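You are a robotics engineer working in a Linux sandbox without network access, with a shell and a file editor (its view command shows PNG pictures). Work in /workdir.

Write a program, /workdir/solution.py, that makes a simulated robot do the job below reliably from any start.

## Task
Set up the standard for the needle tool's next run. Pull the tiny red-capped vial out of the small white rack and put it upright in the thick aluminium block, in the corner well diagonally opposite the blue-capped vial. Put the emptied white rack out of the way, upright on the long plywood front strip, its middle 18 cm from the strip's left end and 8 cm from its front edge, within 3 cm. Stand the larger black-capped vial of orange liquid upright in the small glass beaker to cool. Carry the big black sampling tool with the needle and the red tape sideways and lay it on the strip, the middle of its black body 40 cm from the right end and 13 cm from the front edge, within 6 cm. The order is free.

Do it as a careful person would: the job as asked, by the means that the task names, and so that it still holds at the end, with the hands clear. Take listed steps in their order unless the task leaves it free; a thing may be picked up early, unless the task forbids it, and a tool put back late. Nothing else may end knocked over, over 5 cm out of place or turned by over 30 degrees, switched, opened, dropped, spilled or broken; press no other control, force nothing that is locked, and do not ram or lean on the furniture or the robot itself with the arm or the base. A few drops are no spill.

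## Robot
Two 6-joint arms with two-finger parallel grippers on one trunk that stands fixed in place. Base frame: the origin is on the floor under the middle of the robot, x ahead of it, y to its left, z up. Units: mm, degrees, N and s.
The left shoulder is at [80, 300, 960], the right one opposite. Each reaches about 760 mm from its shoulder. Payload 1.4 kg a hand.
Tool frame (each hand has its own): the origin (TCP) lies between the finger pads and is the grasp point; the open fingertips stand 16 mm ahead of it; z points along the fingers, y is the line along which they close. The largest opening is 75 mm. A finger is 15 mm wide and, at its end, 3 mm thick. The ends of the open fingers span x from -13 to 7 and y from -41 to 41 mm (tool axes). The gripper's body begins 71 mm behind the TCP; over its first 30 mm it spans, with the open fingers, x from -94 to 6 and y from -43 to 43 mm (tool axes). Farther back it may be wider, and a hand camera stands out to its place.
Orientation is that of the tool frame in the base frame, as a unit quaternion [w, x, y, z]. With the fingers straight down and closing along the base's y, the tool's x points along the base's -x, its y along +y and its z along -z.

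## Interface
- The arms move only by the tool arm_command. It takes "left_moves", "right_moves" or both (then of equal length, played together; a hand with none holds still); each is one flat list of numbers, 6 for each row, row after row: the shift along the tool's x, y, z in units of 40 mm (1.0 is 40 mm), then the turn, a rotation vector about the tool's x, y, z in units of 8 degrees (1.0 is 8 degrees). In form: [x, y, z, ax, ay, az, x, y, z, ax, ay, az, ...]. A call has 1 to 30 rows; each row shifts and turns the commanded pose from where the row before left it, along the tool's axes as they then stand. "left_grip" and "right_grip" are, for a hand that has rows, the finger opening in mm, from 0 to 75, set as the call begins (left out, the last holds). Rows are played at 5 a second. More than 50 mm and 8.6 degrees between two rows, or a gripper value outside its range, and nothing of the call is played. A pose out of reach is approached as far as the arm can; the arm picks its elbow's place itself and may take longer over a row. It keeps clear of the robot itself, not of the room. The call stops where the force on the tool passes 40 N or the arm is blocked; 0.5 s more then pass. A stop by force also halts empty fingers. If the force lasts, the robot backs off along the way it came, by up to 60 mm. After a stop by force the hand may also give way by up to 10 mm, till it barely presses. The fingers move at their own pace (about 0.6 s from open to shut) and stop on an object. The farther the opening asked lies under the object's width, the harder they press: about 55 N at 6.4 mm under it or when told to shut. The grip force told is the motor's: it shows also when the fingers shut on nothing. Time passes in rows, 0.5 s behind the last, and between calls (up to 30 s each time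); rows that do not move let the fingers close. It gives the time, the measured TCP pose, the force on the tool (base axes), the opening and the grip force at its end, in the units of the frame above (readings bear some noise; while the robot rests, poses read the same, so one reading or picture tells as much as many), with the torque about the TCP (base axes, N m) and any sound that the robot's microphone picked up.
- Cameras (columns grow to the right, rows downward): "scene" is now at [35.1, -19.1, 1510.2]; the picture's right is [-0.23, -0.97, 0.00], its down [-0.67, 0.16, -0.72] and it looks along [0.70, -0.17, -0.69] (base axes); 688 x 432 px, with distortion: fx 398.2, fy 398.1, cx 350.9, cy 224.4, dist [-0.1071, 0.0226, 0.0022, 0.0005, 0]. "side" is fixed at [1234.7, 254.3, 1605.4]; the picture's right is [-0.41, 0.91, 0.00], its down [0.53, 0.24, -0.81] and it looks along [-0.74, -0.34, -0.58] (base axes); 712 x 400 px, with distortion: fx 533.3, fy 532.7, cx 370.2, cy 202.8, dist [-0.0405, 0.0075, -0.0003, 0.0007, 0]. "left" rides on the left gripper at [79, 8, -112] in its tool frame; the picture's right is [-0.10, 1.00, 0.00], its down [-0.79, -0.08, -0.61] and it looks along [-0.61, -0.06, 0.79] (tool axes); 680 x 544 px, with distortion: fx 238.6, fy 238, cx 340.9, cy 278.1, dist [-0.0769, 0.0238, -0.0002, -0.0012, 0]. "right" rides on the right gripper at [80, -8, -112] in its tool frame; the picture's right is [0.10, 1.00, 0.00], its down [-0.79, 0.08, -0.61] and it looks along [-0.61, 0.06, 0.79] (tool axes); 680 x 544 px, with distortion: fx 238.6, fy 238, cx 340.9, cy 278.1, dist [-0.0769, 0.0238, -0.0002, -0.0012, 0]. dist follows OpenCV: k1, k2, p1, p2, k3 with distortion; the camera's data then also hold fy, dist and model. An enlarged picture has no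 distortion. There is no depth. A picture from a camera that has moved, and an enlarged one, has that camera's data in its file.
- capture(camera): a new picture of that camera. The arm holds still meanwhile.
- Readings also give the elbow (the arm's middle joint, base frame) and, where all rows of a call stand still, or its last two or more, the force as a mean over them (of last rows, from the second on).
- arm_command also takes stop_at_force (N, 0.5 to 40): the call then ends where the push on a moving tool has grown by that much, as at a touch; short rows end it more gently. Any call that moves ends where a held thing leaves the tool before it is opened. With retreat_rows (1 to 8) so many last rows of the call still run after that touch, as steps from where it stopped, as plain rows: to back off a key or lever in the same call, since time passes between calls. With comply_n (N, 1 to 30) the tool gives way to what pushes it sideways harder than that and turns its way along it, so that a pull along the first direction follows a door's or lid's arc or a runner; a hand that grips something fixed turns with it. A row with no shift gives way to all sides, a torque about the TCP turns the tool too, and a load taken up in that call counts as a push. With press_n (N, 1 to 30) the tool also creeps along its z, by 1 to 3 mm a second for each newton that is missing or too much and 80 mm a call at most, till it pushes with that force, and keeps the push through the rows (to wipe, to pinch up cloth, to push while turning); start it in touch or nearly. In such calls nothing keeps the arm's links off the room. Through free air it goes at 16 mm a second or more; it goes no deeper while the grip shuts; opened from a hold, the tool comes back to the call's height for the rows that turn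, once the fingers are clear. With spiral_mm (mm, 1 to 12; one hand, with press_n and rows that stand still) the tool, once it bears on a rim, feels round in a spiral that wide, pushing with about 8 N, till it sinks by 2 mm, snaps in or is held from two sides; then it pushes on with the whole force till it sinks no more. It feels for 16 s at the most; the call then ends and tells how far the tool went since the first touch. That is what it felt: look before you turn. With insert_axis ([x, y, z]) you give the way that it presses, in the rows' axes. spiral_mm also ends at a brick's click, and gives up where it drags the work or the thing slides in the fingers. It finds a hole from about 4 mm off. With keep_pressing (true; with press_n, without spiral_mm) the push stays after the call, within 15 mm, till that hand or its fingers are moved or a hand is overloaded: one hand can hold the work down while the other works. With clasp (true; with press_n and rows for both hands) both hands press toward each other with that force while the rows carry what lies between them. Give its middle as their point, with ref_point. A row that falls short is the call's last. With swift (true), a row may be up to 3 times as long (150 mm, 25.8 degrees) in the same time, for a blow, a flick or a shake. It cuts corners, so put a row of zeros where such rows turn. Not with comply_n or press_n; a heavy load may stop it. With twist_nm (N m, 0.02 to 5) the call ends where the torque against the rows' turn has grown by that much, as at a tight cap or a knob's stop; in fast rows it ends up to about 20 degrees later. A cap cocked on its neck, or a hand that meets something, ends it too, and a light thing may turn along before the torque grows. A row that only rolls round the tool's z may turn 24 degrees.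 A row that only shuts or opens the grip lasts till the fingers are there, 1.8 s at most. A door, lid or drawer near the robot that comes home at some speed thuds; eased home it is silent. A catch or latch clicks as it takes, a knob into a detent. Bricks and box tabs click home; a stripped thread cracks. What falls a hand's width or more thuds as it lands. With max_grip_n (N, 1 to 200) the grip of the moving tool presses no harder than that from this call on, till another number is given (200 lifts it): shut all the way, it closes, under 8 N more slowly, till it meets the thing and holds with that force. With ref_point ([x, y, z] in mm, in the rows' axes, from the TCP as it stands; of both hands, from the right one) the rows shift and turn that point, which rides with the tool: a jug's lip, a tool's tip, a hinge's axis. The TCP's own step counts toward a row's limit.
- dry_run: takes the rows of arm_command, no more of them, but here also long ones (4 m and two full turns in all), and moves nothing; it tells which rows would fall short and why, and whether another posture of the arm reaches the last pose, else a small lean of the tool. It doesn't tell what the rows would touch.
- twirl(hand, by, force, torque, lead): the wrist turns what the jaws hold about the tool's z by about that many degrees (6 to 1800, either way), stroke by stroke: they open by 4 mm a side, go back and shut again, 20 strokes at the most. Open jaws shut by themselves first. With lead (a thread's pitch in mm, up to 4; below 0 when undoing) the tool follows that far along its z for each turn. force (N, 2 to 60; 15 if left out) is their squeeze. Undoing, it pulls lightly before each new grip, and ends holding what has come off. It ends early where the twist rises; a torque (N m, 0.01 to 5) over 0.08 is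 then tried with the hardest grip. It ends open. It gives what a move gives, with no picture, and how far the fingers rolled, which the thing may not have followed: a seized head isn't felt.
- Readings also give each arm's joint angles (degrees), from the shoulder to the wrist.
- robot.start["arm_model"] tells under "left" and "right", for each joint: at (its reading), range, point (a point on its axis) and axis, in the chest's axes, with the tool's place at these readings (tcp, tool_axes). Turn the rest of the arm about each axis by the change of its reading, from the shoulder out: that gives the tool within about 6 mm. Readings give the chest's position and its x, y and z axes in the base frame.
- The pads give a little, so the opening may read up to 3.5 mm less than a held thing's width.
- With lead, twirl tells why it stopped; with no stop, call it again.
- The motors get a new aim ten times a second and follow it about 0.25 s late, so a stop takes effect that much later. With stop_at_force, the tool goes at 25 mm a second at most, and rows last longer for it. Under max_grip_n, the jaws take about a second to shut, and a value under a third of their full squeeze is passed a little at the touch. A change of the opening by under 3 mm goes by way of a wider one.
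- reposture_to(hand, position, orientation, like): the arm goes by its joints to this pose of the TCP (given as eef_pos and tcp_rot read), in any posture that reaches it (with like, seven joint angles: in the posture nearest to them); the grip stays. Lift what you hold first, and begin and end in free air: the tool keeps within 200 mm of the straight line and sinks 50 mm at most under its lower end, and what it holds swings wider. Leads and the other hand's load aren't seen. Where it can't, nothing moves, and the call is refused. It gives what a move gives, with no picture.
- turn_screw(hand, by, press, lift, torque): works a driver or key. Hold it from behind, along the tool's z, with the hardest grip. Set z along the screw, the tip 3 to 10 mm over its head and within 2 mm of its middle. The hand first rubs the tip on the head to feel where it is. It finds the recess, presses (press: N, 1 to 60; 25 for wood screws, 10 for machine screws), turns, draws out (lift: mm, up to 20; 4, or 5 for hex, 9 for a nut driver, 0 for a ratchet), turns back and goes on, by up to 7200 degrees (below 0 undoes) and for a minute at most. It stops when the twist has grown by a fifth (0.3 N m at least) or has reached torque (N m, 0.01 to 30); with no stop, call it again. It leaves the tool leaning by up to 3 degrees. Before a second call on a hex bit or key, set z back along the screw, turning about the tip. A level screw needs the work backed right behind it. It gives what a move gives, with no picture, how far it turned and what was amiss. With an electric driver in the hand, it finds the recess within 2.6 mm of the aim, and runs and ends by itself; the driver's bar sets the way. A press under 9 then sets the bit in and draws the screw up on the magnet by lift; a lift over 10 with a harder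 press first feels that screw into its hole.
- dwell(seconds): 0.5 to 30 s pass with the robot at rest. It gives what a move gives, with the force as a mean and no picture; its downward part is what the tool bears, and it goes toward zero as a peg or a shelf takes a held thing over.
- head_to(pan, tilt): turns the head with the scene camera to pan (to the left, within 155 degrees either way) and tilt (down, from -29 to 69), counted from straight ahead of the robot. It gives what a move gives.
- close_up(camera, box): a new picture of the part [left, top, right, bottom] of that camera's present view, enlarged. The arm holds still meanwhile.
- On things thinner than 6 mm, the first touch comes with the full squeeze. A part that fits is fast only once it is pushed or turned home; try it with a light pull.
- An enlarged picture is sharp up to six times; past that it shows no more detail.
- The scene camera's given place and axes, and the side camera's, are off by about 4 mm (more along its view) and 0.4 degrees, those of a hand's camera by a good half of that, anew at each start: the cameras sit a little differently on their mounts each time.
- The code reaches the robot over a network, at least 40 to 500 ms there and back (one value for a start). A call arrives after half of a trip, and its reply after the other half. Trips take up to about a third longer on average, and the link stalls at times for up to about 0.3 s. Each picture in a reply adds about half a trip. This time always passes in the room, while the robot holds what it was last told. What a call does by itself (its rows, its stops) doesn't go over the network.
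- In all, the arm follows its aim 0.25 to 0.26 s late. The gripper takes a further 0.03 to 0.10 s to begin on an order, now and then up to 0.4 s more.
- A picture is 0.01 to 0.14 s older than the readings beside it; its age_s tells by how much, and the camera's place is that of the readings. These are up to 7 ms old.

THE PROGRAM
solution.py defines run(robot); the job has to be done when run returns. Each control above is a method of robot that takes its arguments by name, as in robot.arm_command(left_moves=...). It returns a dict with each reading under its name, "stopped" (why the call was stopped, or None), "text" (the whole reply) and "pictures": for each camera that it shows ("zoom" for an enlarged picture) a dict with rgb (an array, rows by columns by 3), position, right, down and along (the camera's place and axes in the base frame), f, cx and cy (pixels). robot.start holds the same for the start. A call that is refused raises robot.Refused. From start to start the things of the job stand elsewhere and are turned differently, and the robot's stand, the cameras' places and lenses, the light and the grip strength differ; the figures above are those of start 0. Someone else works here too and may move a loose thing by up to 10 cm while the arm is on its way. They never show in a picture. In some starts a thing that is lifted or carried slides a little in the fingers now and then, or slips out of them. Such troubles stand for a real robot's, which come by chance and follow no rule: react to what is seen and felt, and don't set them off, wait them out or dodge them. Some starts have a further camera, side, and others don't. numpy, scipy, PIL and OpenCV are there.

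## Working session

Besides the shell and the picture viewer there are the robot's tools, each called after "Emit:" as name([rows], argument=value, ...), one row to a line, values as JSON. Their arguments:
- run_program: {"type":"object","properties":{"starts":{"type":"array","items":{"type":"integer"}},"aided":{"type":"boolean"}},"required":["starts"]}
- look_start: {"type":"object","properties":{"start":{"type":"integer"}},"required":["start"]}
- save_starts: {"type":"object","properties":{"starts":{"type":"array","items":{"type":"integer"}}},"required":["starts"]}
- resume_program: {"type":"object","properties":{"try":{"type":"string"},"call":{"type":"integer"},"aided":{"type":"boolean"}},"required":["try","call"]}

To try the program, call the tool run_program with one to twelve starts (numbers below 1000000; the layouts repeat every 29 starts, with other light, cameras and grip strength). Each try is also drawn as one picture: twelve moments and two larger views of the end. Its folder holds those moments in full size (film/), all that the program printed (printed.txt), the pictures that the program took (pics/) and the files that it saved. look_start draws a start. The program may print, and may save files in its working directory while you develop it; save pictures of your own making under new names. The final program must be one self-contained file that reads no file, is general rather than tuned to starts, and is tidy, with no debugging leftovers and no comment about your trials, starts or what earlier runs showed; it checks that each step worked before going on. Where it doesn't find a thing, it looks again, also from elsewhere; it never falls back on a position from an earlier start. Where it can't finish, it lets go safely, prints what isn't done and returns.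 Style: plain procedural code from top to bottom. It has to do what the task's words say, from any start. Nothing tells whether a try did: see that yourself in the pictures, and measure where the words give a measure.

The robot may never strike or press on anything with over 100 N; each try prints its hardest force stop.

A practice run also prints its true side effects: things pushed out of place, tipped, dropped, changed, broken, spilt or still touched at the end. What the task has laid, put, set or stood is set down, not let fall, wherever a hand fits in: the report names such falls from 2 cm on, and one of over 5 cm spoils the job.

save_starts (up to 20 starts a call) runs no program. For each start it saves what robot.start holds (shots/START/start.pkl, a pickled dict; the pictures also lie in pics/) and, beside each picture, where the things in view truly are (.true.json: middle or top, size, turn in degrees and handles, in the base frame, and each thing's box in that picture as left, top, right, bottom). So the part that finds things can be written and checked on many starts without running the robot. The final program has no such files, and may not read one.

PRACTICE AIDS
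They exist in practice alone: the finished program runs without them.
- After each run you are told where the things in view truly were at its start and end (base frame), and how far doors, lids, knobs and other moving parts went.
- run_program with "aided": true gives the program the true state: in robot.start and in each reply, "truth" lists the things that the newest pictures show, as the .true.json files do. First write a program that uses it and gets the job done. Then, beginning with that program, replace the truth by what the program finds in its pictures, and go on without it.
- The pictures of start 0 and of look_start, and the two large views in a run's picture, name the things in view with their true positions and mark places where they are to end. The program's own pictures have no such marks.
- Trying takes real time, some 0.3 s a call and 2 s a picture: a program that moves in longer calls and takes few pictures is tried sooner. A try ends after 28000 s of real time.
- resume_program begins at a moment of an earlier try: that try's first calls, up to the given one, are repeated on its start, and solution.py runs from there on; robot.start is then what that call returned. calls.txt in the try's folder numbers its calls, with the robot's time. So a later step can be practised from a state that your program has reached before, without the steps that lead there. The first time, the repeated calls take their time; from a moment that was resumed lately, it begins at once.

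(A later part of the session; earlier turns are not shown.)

```bash
cd /workdir; ls; wc -l src/*; cat build.sh; cat src/a_head.py src/b_geom.py src/c_move.py
```

```text
__pycache__
build.sh
e10.py
e4.py
e5.py
e6.py
e7.py
e8.py
e9.py
lib.py
mont.py
off.py
old
pics
runs
shots
solution.py
src
start0
t1.py
t10.py
t11.py
t12.py
t13.py
t14.py
t15.py
t16.py
t17.py
t18.py
t19.py
t2.py
t3.py
t4.py
t5.py
t6.py
t7.py
t8.py
t9.py
tabl.py
vm.py
   15 src/a_head.py
  118 src/b_geom.py
   97 src/c_move.py
  139 src/d_cam.py
   96 src/e_models.py
  152 src/f_match.py
  113 src/g_find.py
  120 src/h_plan.py
   77 src/m_hold.py
  138 src/n_steps.py
  104 src/o_tool.py
   52 src/y_debug.py
   73 src/z_run.py
 1294 total
#!/bin/bash
# build.sh [experiment file]
cd /workdir; cat src/[a-x]_*.py src/y_debug.py ${1:-src/z_run.py} > solution.py; python -m py_compile solution.py && wc -l solution.py
from types import SimpleNamespace

import cv2
import numpy as np
from scipy.optimize import least_squares
from scipy.spatial.transform import Rotation

TABLE = 907.0
UP = np.array([0.0, 0.0, 1.0])
state = SimpleNamespace(robot=None, reading=None, arms={}, things={}, strip=None)


class Trouble(Exception):
    """A step did not work out."""


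# ---------------------------------------------------------------- geometry

def turn(vector):
    return Rotation.from_rotvec(np.radians(vector)).as_matrix()


def turn_of(matrix):
    return np.degrees(Rotation.from_matrix(matrix).as_rotvec())


def yawed(angle):
    return turn([0, 0, angle])


def wrapped(angle, period=360):
    return (angle + period / 2) % period - period / 2


def hand_axes(lean, heading, roll=0):
    """Fingers leaning forward from straight down, pointing along a heading, rolled about themselves."""
    return yawed(heading) @ turn([0, 180 - lean, 0]) @ yawed(roll)


def place(points, pose):
    """Points of a thing's own frame in the base frame, for a pose (x, y, yaw)."""
    return np.asarray(points, float) @ yawed(pose[2]).T + [pose[0], pose[1], 0]


# ---------------------------------------------------------------- arm model

UPPER_ARM, FOREARM, WRIST_LINK, ELBOW_STRAIGHT = 264.0, 252.2, 74.1, 13.75
WRIST_TO_TCP = np.array([43.9, 0.0, 166.2])
JOINT_LOW = np.array([-100, -80, 22, -84, -84, -115])
JOINT_HIGH = np.array([100, 110, 165, 84, 84, 115])
STIFFNESS = np.array([80, 80, 80, 10, 10, 10.0])
SKEW_SPREAD = np.array([0.6, 0.9, 0.9, 1.2, 1.5, 1.5])
MAX_STRETCH = 508.0


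def forward(arm, joints):
    """TCP and tool axes for the joints: swing, shoulder, elbow, wrist pitch, yaw and roll."""
    swing, shoulder, elbow, pitch, yaw, roll = np.radians(joints)
    out = np.array([np.cos(swing), np.sin(swing), 0])
    side = np.array([-np.sin(swing), np.cos(swing), 0])
    upper, fore, last = (np.sin(a) * out + np.cos(a) * UP for a in (
        shoulder, shoulder + elbow - np.radians(ELBOW_STRAIGHT), shoulder + elbow + pitch))
    z = np.cos(yaw) * last + np.sin(yaw) * side
    x = np.cross(side, last)
    x = np.cos(roll) * x + np.sin(roll) * np.cross(z, x)
    axes = np.c_[x, np.cross(z, x), z]
    wrist = arm.root + 20 * out + UPPER_ARM * upper + FOREARM * fore + WRIST_LINK * last
    return wrist + axes @ WRIST_TO_TCP, axes


def inverse(arm, tcp, axes):
    """Joints for a tool pose, and how far the arm stretches for it."""
    wrist = tcp - axes @ WRIST_TO_TCP - arm.root
    swing = np.arctan2(wrist[1], wrist[0])
    out = np.array([np.cos(swing), np.sin(swing), 0])
    side = np.array([-np.sin(swing), np.cos(swing), 0])
    x, z = axes[:, 0], axes[:, 2]
    last = np.arctan2(z @ out, z[2]) % (2 * np.pi)
    ahead = wrist @ out - 20 - WRIST_LINK * np.sin(last)
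    above = wrist[2] - WRIST_LINK * np.cos(last)
    stretch = np.hypot(ahead, above)
    bend = np.arccos(np.clip((stretch ** 2 - UPPER_ARM ** 2 - FOREARM ** 2) / (2 * UPPER_ARM * FOREARM), -1, 1))
    shoulder = np.arctan2(ahead, above) - np.arctan2(FOREARM * np.sin(bend), UPPER_ARM + FOREARM * np.cos(bend))
    elbow = bend + np.radians(ELBOW_STRAIGHT)
    unrolled = np.cos(last) * out - np.sin(last) * UP
    roll = np.arctan2(np.cross(unrolled, x) @ z, unrolled @ x)
    return np.degrees([swing, shoulder, elbow, last - shoulder - elbow, np.arcsin(z @ side), roll]), stretch


def jacobian(arm, joints, point=(0, 0, 0)):
    """Shift (mm) of a point given in tool axes, and turn (degrees) of the tool, per degree of each joint."""
    tcp, axes = forward(arm, joints)
    moved = [forward(arm, joints + 0.01 * unit) for unit in np.eye(6)]
    return np.array([np.r_[p - tcp + (a - axes) @ point, turn_of(a @ axes.T)] for p, a in moved]).T / 0.01


def reachable(arm, tcp, axes, limit=MAX_STRETCH):
    joints, stretch = inverse(arm, tcp - arm.shift, axes)
    return stretch <= limit and np.all(joints > JOINT_LOW) and np.all(joints < JOINT_HIGH)


def read_pose(arm):
    w, x, y, z = state.reading[arm.name + '_tcp_rot']
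    return np.array(state.reading[arm.name + '_eef_pos']), Rotation.from_quat([x, y, z, w]).as_matrix()


def read_joints(arm):
    return inverse(arm, *read_pose(arm))[0]


def true_pose(arm):
    """The read pose, corrected by what the hand camera has shown of the joints' skew and the hand's place."""
    tcp, axes = forward(arm, read_joints(arm) + arm.skew)
    return tcp + arm.shift, axes


def joints_for(arm, tcp, axes):
    if not reachable(arm, tcp, axes, MAX_STRETCH + 5):
        raise Trouble('a pose is out of reach')
    return inverse(arm, tcp - arm.shift, axes)[0] - arm.skew


def opening(arm):
    return state.reading[arm.name + '_opening']


def new_arm(name, side):
    arm = SimpleNamespace(name=name, side=side, root=np.array(state.reading['chest position']) + [60, 300 * side, 0],
                          skew=np.zeros(6), shift=np.zeros(3), trim=np.zeros(6), mount=np.zeros(3),
                          load=np.zeros((0, 4)), weight=0.0, balance=np.zeros(3))
    arm.command, arm.aim = read_pose(arm), read_joints(arm)
    return arm


# ---------------------------------------------------------------- moving

def sag(arm, joints, weight):
    """How far the soft joints must be commanded past their places to bear a weight at the hand's balance point."""
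    return np.degrees(np.degrees(weight * jacobian(arm, joints, arm.balance)[2]) / 1000 / STIFFNESS)


def play(arm, path, grip=None, weights=None, **options):
    """Command one row for each set of joints, with the weight that the hand is to bear in that row."""
    if grip is not None:
        options[arm.name + '_grip'] = float(grip)
    if weights is None:
        weights = np.full(len(path), arm.weight)
    for first in range(0, len(path), 30):
        rows = []
        for arm.aim, arm.weight in zip(path[first:first + 30], weights[first:]):
            last_tcp, last_axes = arm.command
            arm.command = tcp, axes = forward(arm, arm.aim + (sag(arm, arm.aim, arm.weight) if arm.weight else 0))
            rows += [*(last_axes.T @ (tcp - last_tcp) / 40), *(turn_of(last_axes.T @ axes) / 8)]
        state.reading = state.robot.arm_command(**{arm.name + '_moves': [float(v) for v in rows]}, **options)
        log('play', arm.name, path[-1], read_joints(arm), state.reading)  #DEBUG
        if state.reading['stopped']:
            say('STOP', arm.name, state.reading['stopped'][:110])  #DEBUG
            arm.command, arm.aim, arm.trim, arm.weight = read_pose(arm), read_joints(arm), np.zeros(6), 0.0
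            raise Trouble('the %s arm was stopped' % arm.name)


def run_through(arm, waypoints, pace, grip=None, **options):
    """Move through joint waypoints at an even pace (mm a row)."""
    points = np.array([arm.aim, *waypoints])
    poses = [forward(arm, joints) for joints in points]
    lengths = [max(np.linalg.norm(p - q), 7 * np.abs(j - k).max(), 6 * np.linalg.norm(turn_of(a.T @ b)), 1e-6)
               for (p, a), (q, b), j, k in zip(poses, poses[1:], points, points[1:])]
    along = np.r_[0, np.cumsum(lengths)]
    stations = np.linspace(0, along[-1], int(along[-1] / pace) + 2)[1:]
    play(arm, np.array([np.interp(stations, along, column) for column in points.T]).T, grip, **options)


def line(arm, start, end):
    """Joint waypoints along a straight line between two tool poses."""
    (p, a), (q, b) = start, end
    joints_for(arm, q, b)
    shares = np.linspace(0, 1, int(np.linalg.norm(q - p) / 15) + 2)[1:]
    return [inverse(arm, p + s * (q - p) - arm.shift, a @ turn(s * turn_of(a.T @ b)))[0] - arm.skew for s in shares]


def move(arm, tcp, axes, pace=12, grip=None):
    run_through(arm, np.array(line(arm, true_pose(arm), (tcp, axes))) + arm.trim, pace, grip)


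def bear(arm, weight):
    """Ease over to bearing another weight; below zero, the hand presses down."""
    rows = int(abs(weight - arm.weight)) + 3
    play(arm, [arm.aim] * rows, weights=np.linspace(arm.weight, weight, rows + 1)[1:])


def swing(arm, joints, grip=None):
    run_through(arm, [joints + arm.trim], 32, grip)


def set_grip(arm, width, **options):
    play(arm, [arm.aim] * 5, width, **options)


def settle(arm, tcp, axes, tolerance=1.2, tries=6):
    """Work off the soft joints' sag and friction, until the TCP is where it should be."""
    goal = joints_for(arm, tcp, axes)
    limit = np.array([1.0, 2.0, 2.0, 3.0, 2.5, 2.5])
    for attempt in range(tries):
        joints = read_joints(arm)
        miss = tcp - true_pose(arm)[0]
        if np.linalg.norm(miss) < tolerance and np.abs(goal - joints)[3:].max() < 1.2:
            break
        step = goal - joints
        if np.abs(step[3:]).max() < 1.2 and attempt:
            lever = jacobian(arm, joints)[:3, :3]
            step = np.r_[np.linalg.solve(lever.T @ lever + 0.1 * np.eye(3), lever.T @ miss), 0, 0, 0]
        arm.trim = np.clip(arm.aim + step - goal, -limit, limit)
        run_through(arm, [goal + arm.trim], 12)
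    say('settle', attempt, tcp - true_pose(arm)[0], arm.trim, level=2)  #DEBUG


def go(arm, tcp, axes, pace=12, grip=None, tolerance=1.2, tries=6):
    move(arm, tcp, axes, pace, grip)
    settle(arm, tcp, axes, tolerance, tries)


def folded(swing_angle):
    return np.array([swing_angle, -20, 110, 45, 0, 0.0])


def park(arm):
    """Fold the arm above the height of the bench, then swing it out of the head camera's view."""
    swing(arm, folded(read_joints(arm)[0]))
    swing(arm, folded(60 * arm.side), grip=75)
```

```bash
cd /workdir; cat src/d_cam.py src/e_models.py src/f_match.py
```

```text
# ---------------------------------------------------------------- cameras

def as_view(picture):
    """A picture with its camera as the readings give it."""
    return SimpleNamespace(
        rgb=picture['rgb'], position=np.array(picture['position'], float),
        axes=np.array([picture['right'], picture['down'], picture['along']], float),
        focal=np.array([picture['f'], picture.get('fy', picture['f'])]),
        centre=np.array([picture['cx'], picture['cy']]), dist=np.array(picture.get('dist', np.zeros(5)), float))


def project(view, points):
    seen = (points - view.position) @ view.axes.T
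    flat = seen[..., :2] / np.maximum(seen[..., 2:], 1.0)
    if view.dist.any():
        k1, k2, p1, p2 = view.dist[:4]
        square = np.minimum((flat ** 2).sum(-1, keepdims=True), 5.0)
        flat = flat * (1 + k1 * square + k2 * square ** 2 + 2 * (flat @ [p2, p1])[..., None]) + square * [p2, p1]
    return view.centre + view.focal * flat


def lens(view, scale=1.0):
    return np.array([[view.focal[0] * scale, 0, view.centre[0] * scale],
                     [0, view.focal[1] * scale, view.centre[1] * scale], [0, 0, 1]])


def rays(view, pixels):
    flat = cv2.undistortPoints(np.asarray(pixels, float).reshape(-1, 1, 2), lens(view), view.dist).reshape(-1, 2)
    return np.c_[flat, np.ones(len(flat))] @ view.axes


def on_level(view, pixels, height):
    ways = rays(view, pixels)
    return view.position + ways * (height - view.position[2]) / ways[:, 2:]


def straight_edges(view):
    """For each straight edge in a picture, the normal of its plane through the camera, and its length in pixels."""
    height, width = view.rgb.shape[:2]
    wide = lens(view, 1.5) * [[0.87, 1, 1], [1, 0.87, 1], [1, 1, 1]]
    maps = cv2.initUndistortRectifyMap(lens(view), view.dist, None, wide, (width * 3 // 2, height * 3 // 2), cv2.CV_32FC1)
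    grey = (16 * np.sqrt(view.rgb.mean(2))).astype(np.uint8)
    grey = cv2.remap(grey, *maps, cv2.INTER_CUBIC, borderMode=cv2.BORDER_REPLICATE)
    ends = cv2.createLineSegmentDetector().detect(grey)[0].reshape(-1, 2, 2).astype(float)
    length = np.linalg.norm(ends[:, 0] - ends[:, 1], axis=1) / 1.3
    ends = np.dstack([(ends - wide[:2, 2]) / np.diag(wide)[:2], np.ones(ends.shape[:2])])
    x, y = ends.mean(1).T[:2]
    on_gripper = ((abs(x) < 0.8) & (y > 0.15) & (y < 0.9)) | ((abs(x) < 0.4) & (y > 0.8))
    pixels = project(view, view.position + 100 * ends @ view.axes)
    inside = np.all((pixels > -15) & (pixels < [width + 15, height + 15]), axis=(1, 2))
    wanted = (length > 14) & inside & ~(on_gripper & (view.camera != 'scene'))
    normals = np.cross(ends[wanted, 0], ends[wanted, 1]) @ view.axes
    return normals / np.linalg.norm(normals, axis=1, keepdims=True), length[wanted]


def room_turn(view, span):
    """The turn that sets a camera true, from the room's straight edges, which run along the base axes."""
    normals, length = straight_edges(view)

    def agreement(turns, spread):
        misfit = np.abs(turns.astype(np.float32) @ normals.T.astype(np.float32)).min(1)
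        return (np.minimum(length, 60) / (1 + misfit ** 2 / (spread ** 2 + (0.1 / length) ** 2))).sum(1)

    def polished(guess):
        for spread in (0.01, 0.007, 0.005, 0.005, 0.004, 0.004, 0.003, 0.003):
            turned = normals @ guess.T
            axis = np.abs(turned).argmin(1)
            misfit = turned[np.arange(len(axis)), axis]
            slope = np.cross(turned, np.eye(3)[axis])
            noise = np.hypot(spread, 0.12 / length)
            weight = 1 / noise ** 2 / (1 + (misfit / noise) ** 2) ** 2
            normal_matrix = slope.T @ (slope * weight[:, None]) + 100 * np.eye(3)
            guess = turn(-np.degrees(np.linalg.solve(normal_matrix, slope.T @ (weight * misfit)))) @ guess
        return guess

    steps = np.arange(-span, span + 0.1, 0.75)
    turns = turn(np.stack(np.meshgrid(steps, steps, steps), -1).reshape(-1, 3))
    finalists = np.array([polished(guess) for guess in turns[np.argsort(-agreement(turns, 0.008))[:12]]])
    best = finalists[agreement(finalists, 0.003).argmax()]
    for axis in np.eye(3):
        turns = turn((np.arange(-span, span + 0.1, 0.1) - turn_of(best) @ axis)[:, None] * axis) @ best
        best = polished(turns[agreement(turns, 0.003).argmax()])
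    return best


def hand_view(arm, picture):
    """A hand camera's picture, with the camera where it truly is."""
    view = as_view(picture)
    (read_tcp, read_axes), (tcp, axes) = read_pose(arm), true_pose(arm)
    correction = axes @ read_axes.T
    view.position = tcp + correction @ (view.position - read_tcp) - axes @ arm.mount
    view.axes = view.axes @ correction.T
    view.camera = arm.name
    return view


def take(camera):
    return seen(state.robot.capture(camera=camera))['pictures'][camera]  #DEBUG
    return state.robot.capture(camera=camera)['pictures'][camera]


def hand_look(arm):
    """Take a picture with the hand camera, and learn the joints' skew from it."""
    picture = take(arm.name)
    error = turn_of(room_turn(hand_view(arm, picture), 3 if arm.skew.any() else 9))
    wanted = turn(error) @ true_pose(arm)[1]
    joints = read_joints(arm)
    for _ in range(2):
        lever = jacobian(arm, joints + arm.skew)[3:] * SKEW_SPREAD
        arm.skew = arm.skew + SKEW_SPREAD * (np.linalg.pinv(lever) @ turn_of(wanted @ true_pose(arm)[1].T))
    say('look', arm.name, error, arm.skew, level=2)  #DEBUG
    return keep(hand_view(arm, picture))  #DEBUG
    return hand_view(arm, picture)


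def head_look(target):
    """Turn the head toward a point and take a picture."""
    way = np.asarray(target, float) - [0, 0, 1500]
    state.robot.head_to(pan=float(np.degrees(np.arctan2(way[1], way[0]))),
                        tilt=float(min(65, np.degrees(np.arctan2(-way[2], np.hypot(way[0], way[1]))))))
    view = as_view(take('scene'))
    view.camera, view.correction = 'scene', np.eye(3)
    return keep(view)  #DEBUG
    return view


def enlarge(view, points, margin=1.1):
    """An enlarged picture, from the camera that took this view, of the part that holds the points."""
    height, width = view.rgb.shape[:2]
    pixels = project(view, np.asarray(points, float))
    low, high = pixels.min(0), pixels.max(0)
    share = np.clip(margin * ((high - low) / [width, height]).max(), 1 / 6, 0.95)
    size = share * np.array([width, height])
    corner = np.clip((low + high - size) / 2, 0, [width, height] - size)
    picture = state.robot.close_up(camera=view.camera, box=[int(v) for v in (*corner, *(corner + size))])['pictures']['zoom']
    return keep(as_view(picture) if view.camera == 'scene' else hand_view(state.arms[view.camera], picture))  #DEBUG
    return as_view(picture) if view.camera == 'scene' else hand_view(state.arms[view.camera], picture)


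# ---------------------------------------------------------------- what the things look like
# A thing has marks for the wide search: (colour, spot radius or 0 for an area, full contrast, weight, points),
# and convex parts whose outlines serve the exact fit: (colour, corners, which side of it counts).

def grid(xs, ys, z):
    return np.array([[x, y, z] for x in xs for y in ys], float)


def ring(centre, radius, count=20):
    angles = np.arange(count) * 2 * np.pi / count
    return np.asarray(centre, float) + radius * np.c_[np.cos(angles), np.sin(angles), 0 * angles]


def cylinder(x, y, radius, low, high):
    return np.r_[ring([x, y, low], radius), ring([x, y, high], radius)]


def box(xs, ys, low, high):
    return np.r_[grid(xs, ys, low), grid(xs, ys, high)]


RACK_TOP, BLOCK_TOP, WELL_FLOOR, BEAKER_FLOOR, GLASS_TOP = TABLE + np.array([16, 40, 19, 7, 73])
RED_TOP, SMALL_VIAL = TABLE + 38, 35
RACK_HOLES = grid(np.arange(-36, 37, 18), (-18, 0, 18), RACK_TOP)
WELLS = grid(np.arange(-27, 28, 18), np.arange(-45, 46, 18), BLOCK_TOP)
TOOL_TOP = TABLE + 40
TOOL_SCREWS = np.array([[39.7, -149.6, 1], [-21, -149.6, 1], [59.4, 81.8, 1], [19.2, -84.4, 7],
                        [-27.2, -79.5, 7], [0, -22, 35], [0, 16.2, 35]]) + TOOL_TOP * UP
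TOOL_MIDDLE = np.array([10, -34, TABLE + 20.0])
STRIP_LENGTH, STRIP_DEPTH = 1280, 300

ALL_ROUND, NEAR_SIDE, FAR_SIDE = (-1, 1), (0.1, 1), (-1, -0.7)


def fingertips(width):
    """The ends of both fingers, in tool axes."""
    corners = ((5, 0.3, 16), (-6, 0.3, 16), (-20.2, 0.3, 0), (5, 0.3, 0), (5, 3, 16), (5, 5.9, 0))
    return [('dark', np.array([(x, side * (width / 2 + y), z) for x, y, z in corners]), ALL_ROUND) for side in (-1, 1)]


def strip_end(side):
    """The strip seen from the front corner of its left (1) or right (-1) end."""
    inward = -side * np.array([10, 60, 150, 250, 350])
    return SimpleNamespace(
        yaws=[-0.3, 0.3], likeness=0.5, share=0.45,
        marks=[('wood', 0, 1, 1, grid((10, 60, 120), inward[:2], TABLE)), ('wood', 0, 1, 1, grid([8], inward, TABLE - 30)),
               ('wood', 0, 1, -1, grid((20, 60, 120), (12 * side, 40 * side), TABLE)),
               ('wood', 0, 1, -1, grid([-10], inward, TABLE - 35))],
        parts=[('light', box((0, STRIP_DEPTH), (0, -side * STRIP_LENGTH), TABLE - 35, TABLE), ALL_ROUND)])


TOOL_DARK = np.r_[grid((-38, 58), (-105, -60, -15, 30, 78), TOOL_TOP), grid((15, 58), [-146], TOOL_TOP),
                  grid((-38, 10, 58), (-146, 78), TABLE + 5)]
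TOOL_BESIDE = np.concatenate([grid(xs, ys, z) for z in (TABLE, TOOL_TOP)
                              for xs, ys in (((-58, 78), (-140, -110, 75)), ((-35, 20), (-168, 100)))])
TOOL_RED = grid((-40, -20), (-140, -127), TOOL_TOP)
TOOL_BODY = [('dark', box((-46.5, 66), (-156, 88), TABLE, TOOL_TOP), ALL_ROUND)]
LOOKS = {
    'left end': strip_end(1),
    'right end': strip_end(-1),
    'rack': SimpleNamespace(
        yaws=np.arange(-90, 90, 3), likeness=0.53, share=0.75,
        marks=[('dark', 6, 0.3, 1, RACK_HOLES),
               ('blue', 0, 0.25, 1, grid((-45, -9, 9, 45), (-27, -9, 9, 27), RACK_TOP)),
               ('dark', 0, 1, -1, grid((-45, -9, 9, 45), (-27, -9, 9, 27), RACK_TOP)),
               ('blue', 0, 0.25, -1, np.r_[grid((-40, 0, 40), (-42, 42), TABLE + 8), grid((-62, 62), (-20, 0, 20), TABLE + 8)])],
        parts=[('dark', ring(hole, 6.3), ALL_ROUND) for hole in RACK_HOLES]),
    'block': SimpleNamespace(
        yaws=np.arange(-90, 90, 3), likeness=0.75, share=0.35,
        marks=[('dark', 6, 0.3, 1, WELLS),
               ('dark', 6, 0.3, -0.4, np.r_[grid((-45, 45), (-45, -9, 9, 45), BLOCK_TOP), grid((-27, 27), (-63, 63), BLOCK_TOP)])],
        parts=[part for well in WELLS for part in (
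            ('dark', ring(well, 6.9), NEAR_SIDE), ('light', ring(well, 6.9), FAR_SIDE),
            ('dark', ring(well - 0.8 * UP, 6.3), FAR_SIDE))]),
    'orange vial': SimpleNamespace(
        yaws=[0], likeness=0.55, share=0.4,
        marks=[('dark', 11, 1.0, 1, [[0, 0, GLASS_TOP - 6]]), ('orange', 11, 0.35, 1, [[0, 0, TABLE + 30]])],
        parts=[('dark', cylinder(0, 0, 10.5, GLASS_TOP - 12.5, GLASS_TOP), ALL_ROUND),
               ('orange', cylinder(0, 0, 10.2, TABLE + 24.6, TABLE + 34), ALL_ROUND)]),
    'beaker': SimpleNamespace(
        yaws=[0], likeness=0.55, share=0.55,
        marks=[('dark', 3, 0.2, 1, ring([0, 0, GLASS_TOP], 29, 16)),
               ('olive', 0, 0.15, 2, np.r_[ring([0, 0, BEAKER_FLOOR], 21, 12), ring([0, 0, BEAKER_FLOOR], 10, 4)]),
               ('bare', 0, 1, 1, ring([0, 0, BEAKER_FLOOR], 36, 16)),
               ('olive', 0, 0.15, -1, ring([0, 0, BEAKER_FLOOR], 36, 16))],
        parts=[('dark', ring([0, 0, BEAKER_FLOOR], 24.7, 32), ALL_ROUND)]),
    'tool body': SimpleNamespace(
        yaws=np.arange(-180, 180, 3), likeness=0.5, share=0.1, parts=TOOL_BODY,
        marks=[('dark', 0, 1.3, 1, TOOL_DARK), ('dark', 0, 1.3, -1, TOOL_BESIDE), ('red', 0, 0.6, 1, TOOL_RED)]),
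    'tool': SimpleNamespace(
        yaws=np.arange(-16, 16.1, 0.5), likeness=0.7, share=0.35,
        marks=[('light', 3, 0.4, 1, TOOL_SCREWS), ('red', 0, 0.6, 0.3, TOOL_RED)],
        parts=[('light', cylinder(u, v, 2.7, z - 0.8, z + 0.3), ALL_ROUND) for u, v, z in TOOL_SCREWS]),
}


# ---------------------------------------------------------------- finding things in pictures

def plywood_colour(view, logs):
    """The usual colour of the yellowish pixels on the bench before the robot."""
    rows, columns = np.mgrid[:logs.shape[0]:5, :logs.shape[1]:5].reshape(2, -1)
    sample, spots = logs[rows, columns], on_level(view, np.c_[columns, rows], TABLE)
    red, green, blue = sample.T
    yellowish = (abs(red - green - 0.08) < 0.15) & (abs(green - blue - 0.3) < 0.17) & (green > 4.7)
    for chosen in (yellowish & (abs(spots[:, 0] - 620) < 150) & (abs(spots[:, 1]) < 700), yellowish):
        if chosen.sum() > 60:
            return np.median(sample[chosen & (green >= np.quantile(green[chosen], 0.3))], 0)
    return np.log([240, 220, 170], dtype=np.float32)


def colour(view, name):
    """How strongly each pixel has a colour, as a log ratio to the plywood in the same picture."""
    if not hasattr(view, 'tints'):
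        logs = np.log(cv2.GaussianBlur(view.rgb.astype(np.float32), (0, 0), 0.7) + 15)
        red, green, blue = np.moveaxis(logs - plywood_colour(view, logs), 2, 0)
        light = (red + green + blue) / 3
        unlike = np.hypot(red - green, 0.8 * (green - blue))
        view.tints = {'light': light, 'dark': -light, 'red': red - green, 'orange': red - blue, 'blue': blue - red,
                      'wood': np.clip(1.3 - 5 * unlike - np.maximum(abs(light) - 0.4, 0) * 2, 0, 1),
                      'bare': np.clip(2 - 8 * abs(light), 0, 1) * (unlike < 0.2),
                      'olive': np.clip(np.minimum(-light - 0.08, 1.0 + light), 0, 1) * (unlike < 0.2)}
    return view.tints[name]


def sampled(image, pixels, outside=0.0):
    pixels = pixels.astype(np.float32)
    return cv2.remap(image, pixels[..., 0], pixels[..., 1], cv2.INTER_LINEAR, borderValue=outside)


def mark_map(view, tint, radius, full, plane, step):
    """How well each point of a level plane shows a mark, from -1 to 1."""
    flat = sampled(colour(view, tint), project(view, plane))
    if not radius:
        return np.clip(flat / full, 0, 1)
    reach = int(1.5 * radius / step) + 1
    distance = step * np.hypot(*np.mgrid[-reach:reach + 1, -reach:reach + 1])
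    inner, outer = distance <= 0.8 * radius, (distance > 1.1 * radius) & (distance <= 1.5 * radius + step / 2)
    return np.clip(cv2.filter2D(flat, -1, inner / inner.sum() - outer / outer.sum()) / full, -1, 1)


def search(view, marks, xs, ys, yaws, step, taken=None):
    """The best pose (x, y, yaw) of a thing within ranges of x and y, and its score from 0 to 1."""
    margin = int(max(np.linalg.norm(np.array(mark[4])[:, :2], axis=1).max() + 2 * mark[1] for mark in marks) / step) + 2
    rows, columns = int((xs[1] - xs[0]) / step) + 1, int((ys[1] - ys[0]) / step) + 1
    x, y = np.meshgrid(xs[0] + step * np.arange(-margin, rows + margin),
                       ys[0] + step * np.arange(-margin, columns + margin), indexing='ij')
    layers = []
    for tint, radius, full, weight, points in marks:
        points = np.array(points, float)
        for height in np.unique(points[:, 2]):
            plane = np.dstack([x, y, np.full_like(x, height)])
            layers.append((weight / len(points) * mark_map(view, tint, radius, full, plane, step), points[points[:, 2] == height]))
    barred = np.zeros((rows, columns), np.float32)
    if taken is not None:
        barred -= (np.hypot(x - taken[0], y - taken[1]) < 55)[margin:-margin, margin:-margin]
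    best = -np.inf, None
    for yaw in yaws:
        score = barred.copy()
        for layer, points in layers:
            for i, j in np.rint(place(points, (0, 0, yaw))[:, :2] / step).astype(int) + margin:
                score += layer[i:i + rows, j:j + columns]
        i, j = np.unravel_index(score.argmax(), score.shape)
        if score[i, j] > best[0]:
            best = score[i, j], np.array([xs[0] + step * i, ys[0] + step * j, yaw])
    return best[1], best[0] / sum(max(mark[3], 0) for mark in marks)


def outline(view, corners, facing, pose, rise):
    """Points along the outline of a convex part in a picture, in the thing's frame, with their outward normals."""
    pixels = project(view, place(corners, pose) - rise * UP)
    hull = cv2.convexHull(pixels.astype(np.float32), returnPoints=False)[:, 0]
    points, normals = [], []
    for a, b in zip(hull, np.roll(hull, -1)):
        side = pixels[b] - pixels[a]
        count = int(min(np.linalg.norm(side) / 9, 150)) + 1
        shares = (np.arange(count)[:, None] + 0.5) / count
        points += list(corners[a] + shares * (corners[b] - corners[a]))
        normals += [np.array([side[1], -side[0]]) / max(np.linalg.norm(side), 1e-6)] * count
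    points, normals = np.array(points), np.array(normals)
    middle = corners.mean(0)
    toward = ((view.position - place(middle, pose)) @ yawed(pose[2]))[:2]
    outward = (points - middle)[:, :2]
    cosine = outward @ toward / (np.linalg.norm(outward, axis=1) * np.linalg.norm(toward) + 1e-9)
    wanted = (cosine >= facing[0]) & (cosine <= facing[1])
    return points[wanted], normals[wanted]


def align(view, parts, pose, span, step):
    """The shift of a thing, within a span, at which its outlines show the most contrast."""
    steps = np.arange(-span, span + 0.1, step, dtype=np.float32)
    shifts = np.stack(np.meshgrid(steps, steps, steps[abs(steps) < 25]), -1).reshape(-1, len(steps), 1, 3)
    score = -2e-5 * (shifts[..., 0, :] ** 2).sum(-1)
    for tint, corners, facing in parts:
        points, normals = outline(view, corners, facing, pose, 0)
        some = np.linspace(0, len(points) - 1, min(len(points), max(3, 120 // len(parts)))).astype(int)
        pixels = project(view, place(points[some], pose) + shifts).reshape(len(shifts), -1, 2)
        across = np.tile(normals[some], (len(steps), 1)) * 0.9 * view.focal[0] / np.linalg.norm(place(corners[0], pose) - view.position)
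        contrast = sampled(colour(view, tint), pixels - across) - sampled(colour(view, tint), pixels + across)
        score += np.clip(contrast / 0.4, -0.5, 1).reshape(*score.shape, -1).mean(-1) / len(parts)
    return shifts.reshape(-1, 3)[score.argmax()]


def edges(view, parts, pose, rise, reach):
    """Near each outline point, the place where the part's colour falls off most steeply."""
    found = []
    steps = np.linspace(-1, 1, 41)
    height, width = view.rgb.shape[:2]
    for tint, corners, facing in parts:
        points, normals = outline(view, corners, facing, pose, rise)
        if not len(points):
            continue
        there = place(points, pose) - rise * UP
        pixels = project(view, there)
        scale = view.focal[0] / np.maximum((there - view.position) @ view.axes[2], 20)
        span = np.maximum(reach * scale, 3)
        track = pixels[:, None] + (steps[:, None] * span[:, None, None]) * normals[:, None]
        fall = sampled(colour(view, tint), track - 1.2 * normals[:, None]) - sampled(colour(view, tint), track + 1.2 * normals[:, None])
        peak = (fall * (1 - 0.5 * steps ** 2)).argmax(1)
        near = np.maximum(fall - 0.7 * fall[np.arange(len(peak)), peak, None], 0) * (abs(steps - steps[peak, None]) * span[:, None] < 3)
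        shift = span * (near @ steps) / (near.sum(1) + 1e-9)
        inside = np.all((track > 2) & (track < [width - 3, height - 3]), axis=(1, 2))
        found.append(np.c_[points, normals, pixels + shift[:, None] * normals, scale, fall.max(1)][inside])
    return np.concatenate(found)


def fit(view, parts, pose, rise=0.0, free=(1, 1, 1, 1), reaches=(3, 2, 1.2, 1)):
    """Fit the parts' outlines to the picture. Gives the pose, the camera's missing height, and the share that fits."""
    values, free = np.r_[pose, rise].astype(float), np.array(free, bool)
    share = 0.0
    for reach in reaches:
        found = edges(view, parts, values[:3], values[3], reach)
        if len(found) < 12:
            return values[:3], values[3], 0.0
        points, normals, pixels, scale, strength = found[:, :3], found[:, 3:5], found[:, 5:7], found[:, 7], found[:, 8]
        weight = np.clip(strength / 0.15, 0, 1)

        def misfit(change):
            trial = values.copy()
            trial[free] += change
            gaps = ((project(view, place(points, trial) - trial[3] * UP) - pixels) * normals).sum(1)
            return gaps / np.maximum(0.2 * reach * scale, 0.6)

        change = least_squares(lambda c: np.r_[np.sqrt(weight) * misfit(c), 0.1 * c], np.zeros(free.sum()), loss='cauchy').x
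        share = np.mean((abs(misfit(change)) < 2) & (strength > 0.06))
        values[free] += change
    return values[:3], values[3], share
```

```bash
cd /workdir; cat src/g_find.py src/h_plan.py src/m_hold.py
```

```text
# ---------------------------------------------------------------- where the things are

def extent(parts, pose):
    return place(np.concatenate([corners for _, corners, _ in parts]), pose)


def strip_ranges():
    left, right = state.things['left end'], state.things['right end']
    return (left[0], left[0] + STRIP_DEPTH), (right[1], left[1])


def find_in(view, name, xs, ys):
    """Search a head camera's view for a thing. Gives its pose, or None."""
    look = LOOKS[name]
    step = 3.0 if name == 'tool body' or 'end' in name else 2.0
    pose, score = search(view, look.marks, xs, ys, look.yaws, step, state.things.get('block') if name == 'rack' else None)
    pose, _, share = fit(view, look.parts, pose, free=(1, 1, len(look.yaws) > 1, 0),
                         reaches=(3, 2) if len(look.parts) > 2 else (8, 5, 3))
    say('find', name, pose, float(score), float(share), true_xy(name) - pose[:2])  #DEBUG
    return pose if score > look.likeness and share > look.share else None


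def find(names, aims, ranges=None):
    """Look for things with the head camera, from one direction after another, and note their poses."""
    missing = list(names)
    for aim in aims:
        view = head_look([600, aim, TABLE])
        for name in list(missing):
            pose = find_in(view, name, *(ranges or strip_ranges()))
            if pose is not None:
                state.things[name] = pose
                missing.remove(name)
        if not missing:
            return view
    raise Trouble('the %s is not to be seen' % missing[0])


def find_strip():
    for aim in (350, 500, 200, 650):
        left = find_in(head_look([600, aim, TABLE]), 'left end', (300, 700), (250, 900))
        if left is None:
            continue
        x, y = left[0], left[1] - STRIP_LENGTH
        right = find_in(head_look([600, -aim, TABLE]), 'right end', (x - 20, x + 20), (y - 45, y + 45))
        if right is not None:
            state.things.update({'left end': left, 'right end': right})
            return
    raise Trouble('the strip is not to be seen')


def find_small(*names):
    return find(names, state.things['left end'][1] - np.array([300, 500, 100, 700]))


def find_tool():
    """Find the tool's black body, then its exact pose from its screw heads."""
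    look = LOOKS['tool']
    for aims in ((600, 400), (400, 800), (800, 1000), (200, 1000)):
        view = find(['tool body'], state.things['right end'][1] + np.array(aims))
        rough = state.things.pop('tool body')
        view = enlarge(view, extent(TOOL_BODY, rough), 1.3)
        pose, score = search(view, look.marks, (rough[0] - 35, rough[0] + 35), (rough[1] - 35, rough[1] + 35), rough[2] + look.yaws, 1.0)
        pose, _, share = fit(view, look.parts, pose, free=(1, 1, 1, 0), reaches=(2, 1.5))
        say('find tool', pose, float(score), float(share), true_xy('tool') - pose[:2])  #DEBUG
        if score > look.likeness:
            state.things['tool'] = pose
            return
    raise Trouble('the tool is not to be seen clearly')


def inspect(name):
    """An enlarged view of a thing from the head camera, with the thing's pose as that view shows it."""
    look, pose = LOOKS[name], state.things[name]
    corners = extent(look.parts, pose)
    view = enlarge(head_look(corners.mean(0)), np.r_[corners, corners + 25 * UP], 1.3)
    shift = align(view, look.parts, pose, 7, 1)
    seen_at, rise, share = fit(view, look.parts, pose + [shift[0], shift[1], 0], -shift[2], (1, 1, len(look.yaws) > 1, 0), (2, 1.5, 1))
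    say('inspect', name, seen_at - pose, float(rise), float(share))  #DEBUG
    view.position = view.position + np.r_[pose[:2] - seen_at[:2], rise]
    return view


def sight(arm, name, parts=None, wide=False):
    """See a thing with the hand camera, and learn from it where the hand truly is. Gives the enlarged view."""
    pose, look = state.things[name], LOOKS[name]
    parts = parts or look.parts
    free = (1, 1, len(look.yaws) > 1, 1)
    view = hand_look(arm)
    shift = align(view, parts + (TOOL_BODY if name == 'tool' else []), pose, *((36, 2) if wide else (7, 1)))
    seen_at, rise, _ = fit(view, parts, pose + [shift[0], shift[1], 0], -shift[2], free, (2, 1.5))
    corners = extent(parts, seen_at) - rise * UP
    view = enlarge(view, np.r_[corners, corners + 25 * UP] if name in ('rack', 'block') else corners, 1.15)
    seen_at, rise, share = fit(view, parts, seen_at, rise, free, (2, 1.2, 1, 0.7))
    correction = np.r_[pose[:2] - seen_at[:2], rise]
    if name == 'beaker':
        way = place([0, 0, BEAKER_FLOOR], pose) - correction - view.position
        correction = correction - way * rise / way[2]
    say('sight', name, correction, 'yaw %.1f' % (seen_at[2] - pose[2]), float(share), 'shift', arm.shift + correction)  #DEBUG
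    if share < look.share or np.abs((arm.shift + correction)[:2]).max() > 40:
        raise Trouble('the %s is not where it was' % name)
    arm.shift = arm.shift + correction
    view.position = view.position + correction
    pose[2] = seen_at[2]
    return view


def strongest(view, tint, points):
    """Which of the points shows a colour most, and how strongly."""
    around = np.asarray(points)[:, None] + ring([0, 0, 0], 4.5, 12)
    strength = np.median(sampled(colour(view, tint), project(view, around)), axis=1)
    return strength.argmax(), strength.max()


# ---------------------------------------------------------------- choosing how to hold the hand

# Outlines on the table as rounded boxes: middle (x, y), half sizes (x, y), rounding, and the top's height.
BULK = {
    'rack': [(0, 0, 49, 31, 0, RACK_TOP)],
    'block': [(0, 0, 43, 64, 0, BLOCK_TOP)],
    'orange vial': [(0, 0, 0, 0, 11, GLASS_TOP)],
    'beaker': [(0, 0, 0, 0, 33, GLASS_TOP + 7)],
    'tool': [(10, -34, 57, 122, 0, TOOL_TOP + 7), (0, 0, 43, 56, 0, TOOL_TOP + 35), (63, -63, 33, 13, 0, TOOL_TOP + 22),
             (-64, 20, 18, 45, 0, TOOL_TOP), (51, -205, 0, 50, 4, TABLE + 28)],
}


def hand_spheres(arm, width):
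    """The parts of the hand that hang lowest, as spheres (x, y, z, radius) in tool axes."""
    fingers = [(x, side * (width / 2 + thick), z, 1) for side in (-1, 1)
               for z, bulge, back in ((16, 3, -6), (0, 7, -22), (-20, 15, -42), (-40, 24, -56), (-60, 28, -56))
               for thick in (0, bulge) for x in (6, back)]
    body = [(x, y, z, 2) for x in (6, -45, -94) for y in (-43, 0, 43) for z in (-71, -101)]
    stalk = [(x, 8 * arm.side * x / 87, -126, 7) for x in (20, 40, 60)]
    return np.array(fingers + body + stalk + [(87, 8 * arm.side, -122, 18)], float)


def gap_to(points, name):
    local = (points - place([0, 0, 0], state.things[name])) @ yawed(state.things[name][2])
    gaps = []
    for x, y, half_x, half_y, rounding, top in BULK[name]:
        beside = np.linalg.norm(np.maximum(abs(local[:, :2] - [x, y]) - [half_x, half_y], 0), axis=1) - rounding
        above = local[:, 2] - top
        gaps.append(np.where((beside > 0) & (above > 0), np.hypot(beside, above), np.maximum(beside, above)))
    return np.min(gaps, 0)


def clearance(arm, tcp, axes, width, target):
    """How far the hand keeps from the strip and from all things; its fingers may come close to the target."""
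    spheres = hand_spheres(arm, width)
    points, behind = tcp + spheres[:, :3] @ axes.T, spheres[:, 2] < -50
    gaps = [(np.maximum(points[:, 2] - TABLE, state.things['left end'][0] - points[:, 0]) - spheres[:, 3])[behind]]
    for name in BULK:
        if name in state.things:
            gaps.append((gap_to(points, name) - spheres[:, 3])[behind | (name != target)])
    return np.concatenate(gaps).min()


def sight_line(arm, tcp, axes, point):
    """How far the hand camera's line of sight to a point passes from the beaker."""
    camera = tcp + axes @ [79, 8 * arm.side, -112]
    return gap_to(camera + np.linspace(0, 1, 20)[:, None] * (point - camera), 'beaker').min()


def bearing(arm, point):
    return np.degrees(np.arctan2(point[1] - arm.root[1], point[0] - arm.root[0]))


def best_heading(arm, point, held_at, lean, width, target, headings=None):
    """The heading that suits best to bring a point of the hand to a point in the room, and how well it suits."""
    best = -np.inf, None
    straight = bearing(arm, point)
    for heading in straight + np.arange(-48, 49, 2) if headings is None else headings:
        axes = hand_axes(lean, heading)
        tcp = point - axes @ held_at
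        if reachable(arm, tcp, axes, MAX_STRETCH - 3) and reachable(arm, tcp + 20 * UP, axes, MAX_STRETCH + 2):
            merit = min(clearance(arm, tcp, axes, width, target), 16) - 0.06 * abs(heading - straight)
            if target == 'block':
                merit += 0.4 * min(sight_line(arm, tcp + 20 * UP, axes, point - 11 * UP), 16)
            best = max(best, (merit, heading), key=lambda entry: entry[0])
    return best[1], best[0]


def best_hold(arm, visits, held_at, width, leans):
    """One lean of the fingers for all visits (point, target, headings or None), and a heading for each visit."""
    options = []
    for lean in leans:
        choices = [best_heading(arm, point, held_at, lean, width, target, headings) for point, target, headings in visits]
        merits = [merit for _, merit in choices]
        options.append((min(merits) + 0.3 * sum(merits) - 0.1 * abs(lean - 45), lean, [heading for heading, _ in choices]))
    merit, lean, headings = max(options, key=lambda entry: entry[0])
    say('hold', lean, np.array(headings), float(merit))  #DEBUG
    if not np.isfinite(merit):
        raise Trouble('the %s is out of reach' % ' or the '.join(visit[1] for visit in visits))
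    return lean, headings


def within_reach(arm, tcp, axes):
    """The same pose, with the fingers leaning forward as much more as the arm needs to get there."""
    across = np.cross(axes[:, 2], UP)
    for extra in range(25):
        leaned = turn(extra * across / np.linalg.norm(across)) @ axes
        if reachable(arm, tcp, leaned):
            return tcp, leaned
    raise Trouble('a pose is out of reach')



def level_ahead(axes):
    way = axes[:, 2] * [1, 1, 0]
    return way / np.linalg.norm(way)


def free_way(arm, tcp, axes):
    """How far the hand and its load keep from all things."""
    load = tcp + arm.load[:, :3] @ axes.T
    gaps = [(gap_to(load, name) - arm.load[:, 3]).min() for name in BULK if name in state.things and len(load)]
    return min([clearance(arm, tcp, axes, opening(arm), None), *gaps])


def travel(arm, tcp, axes, grip=None, pace=22, margin=12):
    """Go up, across and down to a pose, no higher than it takes to clear everything."""
    start, start_axes = true_pose(arm)
    tcp, axes = within_reach(arm, tcp, axes)
    shares = np.linspace(0, 1, int(np.linalg.norm(tcp - start) / 15) + 3)
    for height in np.arange(min(start[2], tcp[2]), TABLE + 250, 6):
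        poses = [within_reach(arm, np.maximum(start + s * (tcp - start), [-np.inf, -np.inf, height]),
                              start_axes @ turn(s * turn_of(start_axes.T @ axes))) for s in shares]
        if min(free_way(arm, *pose) for pose in poses) > margin:
            break
    say('travel', tcp, 'height', float(height), level=2)  #DEBUG
    waypoints = line(arm, (start, start_axes), poses[0]) + [joints_for(arm, *pose) for pose in poses] + line(arm, poses[-1], (tcp, axes))
    run_through(arm, np.array(waypoints) + arm.trim, pace, grip)


# ---------------------------------------------------------------- taking and setting down

def unfold(arm, point):
    if true_pose(arm)[0][2] > TABLE + 200:
        swing(arm, folded(bearing(arm, point)))


def calibrate(arm):
    """Learn how the hand camera sits on its mount, from the fingertips seen against bare plywood."""
    end = state.things[arm.name + ' end']
    for inward in (0, 60, -30, 120):
        tcp = np.array([end[0] - 20, end[1] - arm.side * (inward + (100 if arm.side > 0 else 200)), TABLE + 100])
        unfold(arm, tcp)
        travel(arm, tcp, hand_axes(12, 0 if arm.side > 0 else -15), grip=65)
        set_grip(arm, 65)
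        tcp, axes = true_pose(arm)
        parts = fingertips(opening(arm))
        view = enlarge(hand_view(arm, take(arm.name)), tcp + extent(parts, (0, 0, 0)) @ axes.T, 1.3)
        view.position, view.axes = (view.position - tcp) @ axes, view.axes @ axes
        shift = align(view, parts, np.zeros(3), 11, 0.8)
        pose, rise, share = fit(view, parts, np.r_[shift[:2], 0], -shift[2], (1, 1, 0, 1), (1.5, 1, 0.7, 0.5))
        say('mount', arm.name, np.array2string(np.r_[pose[:2], -rise], precision=2), float(share))  #DEBUG
        if share > 0.5:
            arm.mount = np.r_[pose[:2], -rise]
            return


def reach_for(arm, name, tcp, axes, width):
    """Bring the open fingers just over a grasp pose, steering by the hand camera."""
    unfold(arm, tcp)
    travel(arm, tcp + 65 * UP - 30 * level_ahead(axes), axes, width)
    sight(arm, name, wide=True)
    go(arm, *within_reach(arm, tcp + 25 * UP, axes), tolerance=2.5)
    return sight(arm, name)


def check_grip(arm, width):
    if not width - 5 < opening(arm) < width + 2:
        raise Trouble('the fingers do not hold it')


def grasp(arm, width, force):
    set_grip(arm, 0, max_grip_n=force)
    say('grasp', float(opening(arm)), float(state.reading[arm.name + '_grip_force']))  #DEBUG
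    check_grip(arm, width)


def touch_down(arm, tcp, axes, pace=3):
    """Lower the hand to where its load should come to stand, and on until a light press moves it no further."""
    arm.balance = np.zeros(3)
    for deeper in (3, 8, 13, 18):
        move(arm, tcp - deeper * UP, axes, pace)
        bear(arm, -0.5)
        height = true_pose(arm)[0][2]
        bear(arm, -1.2)
        say('down', deeper, float(height - tcp[2]), true_pose(arm)[0] - tcp)  #DEBUG
        if height - true_pose(arm)[0][2] < 1.5:
            return true_pose(arm)[0][2] - tcp[2]
        bear(arm, 0)
    raise Trouble('the load finds nothing to stand on')


def release(arm, width, rise=45):
    """Stop pressing, open the fingers and take them away upward."""
    tcp, axes = true_pose(arm)
    play(arm, np.linspace(arm.aim, read_joints(arm) + arm.trim, 4)[1:], weights=np.linspace(arm.weight, 0, 4)[1:])
    set_grip(arm, width, max_grip_n=200)
    arm.load = np.zeros((0, 4))
    move(arm, *within_reach(arm, tcp + rise * UP - 0.3 * rise * level_ahead(axes), axes), pace=8)


def load_up(arm, name, points, radius):
    tcp, axes = true_pose(arm)
    arm.load = np.c_[(np.array(points) - tcp) @ axes, np.full(len(points), radius)]
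    state.things.pop(name, None)
```

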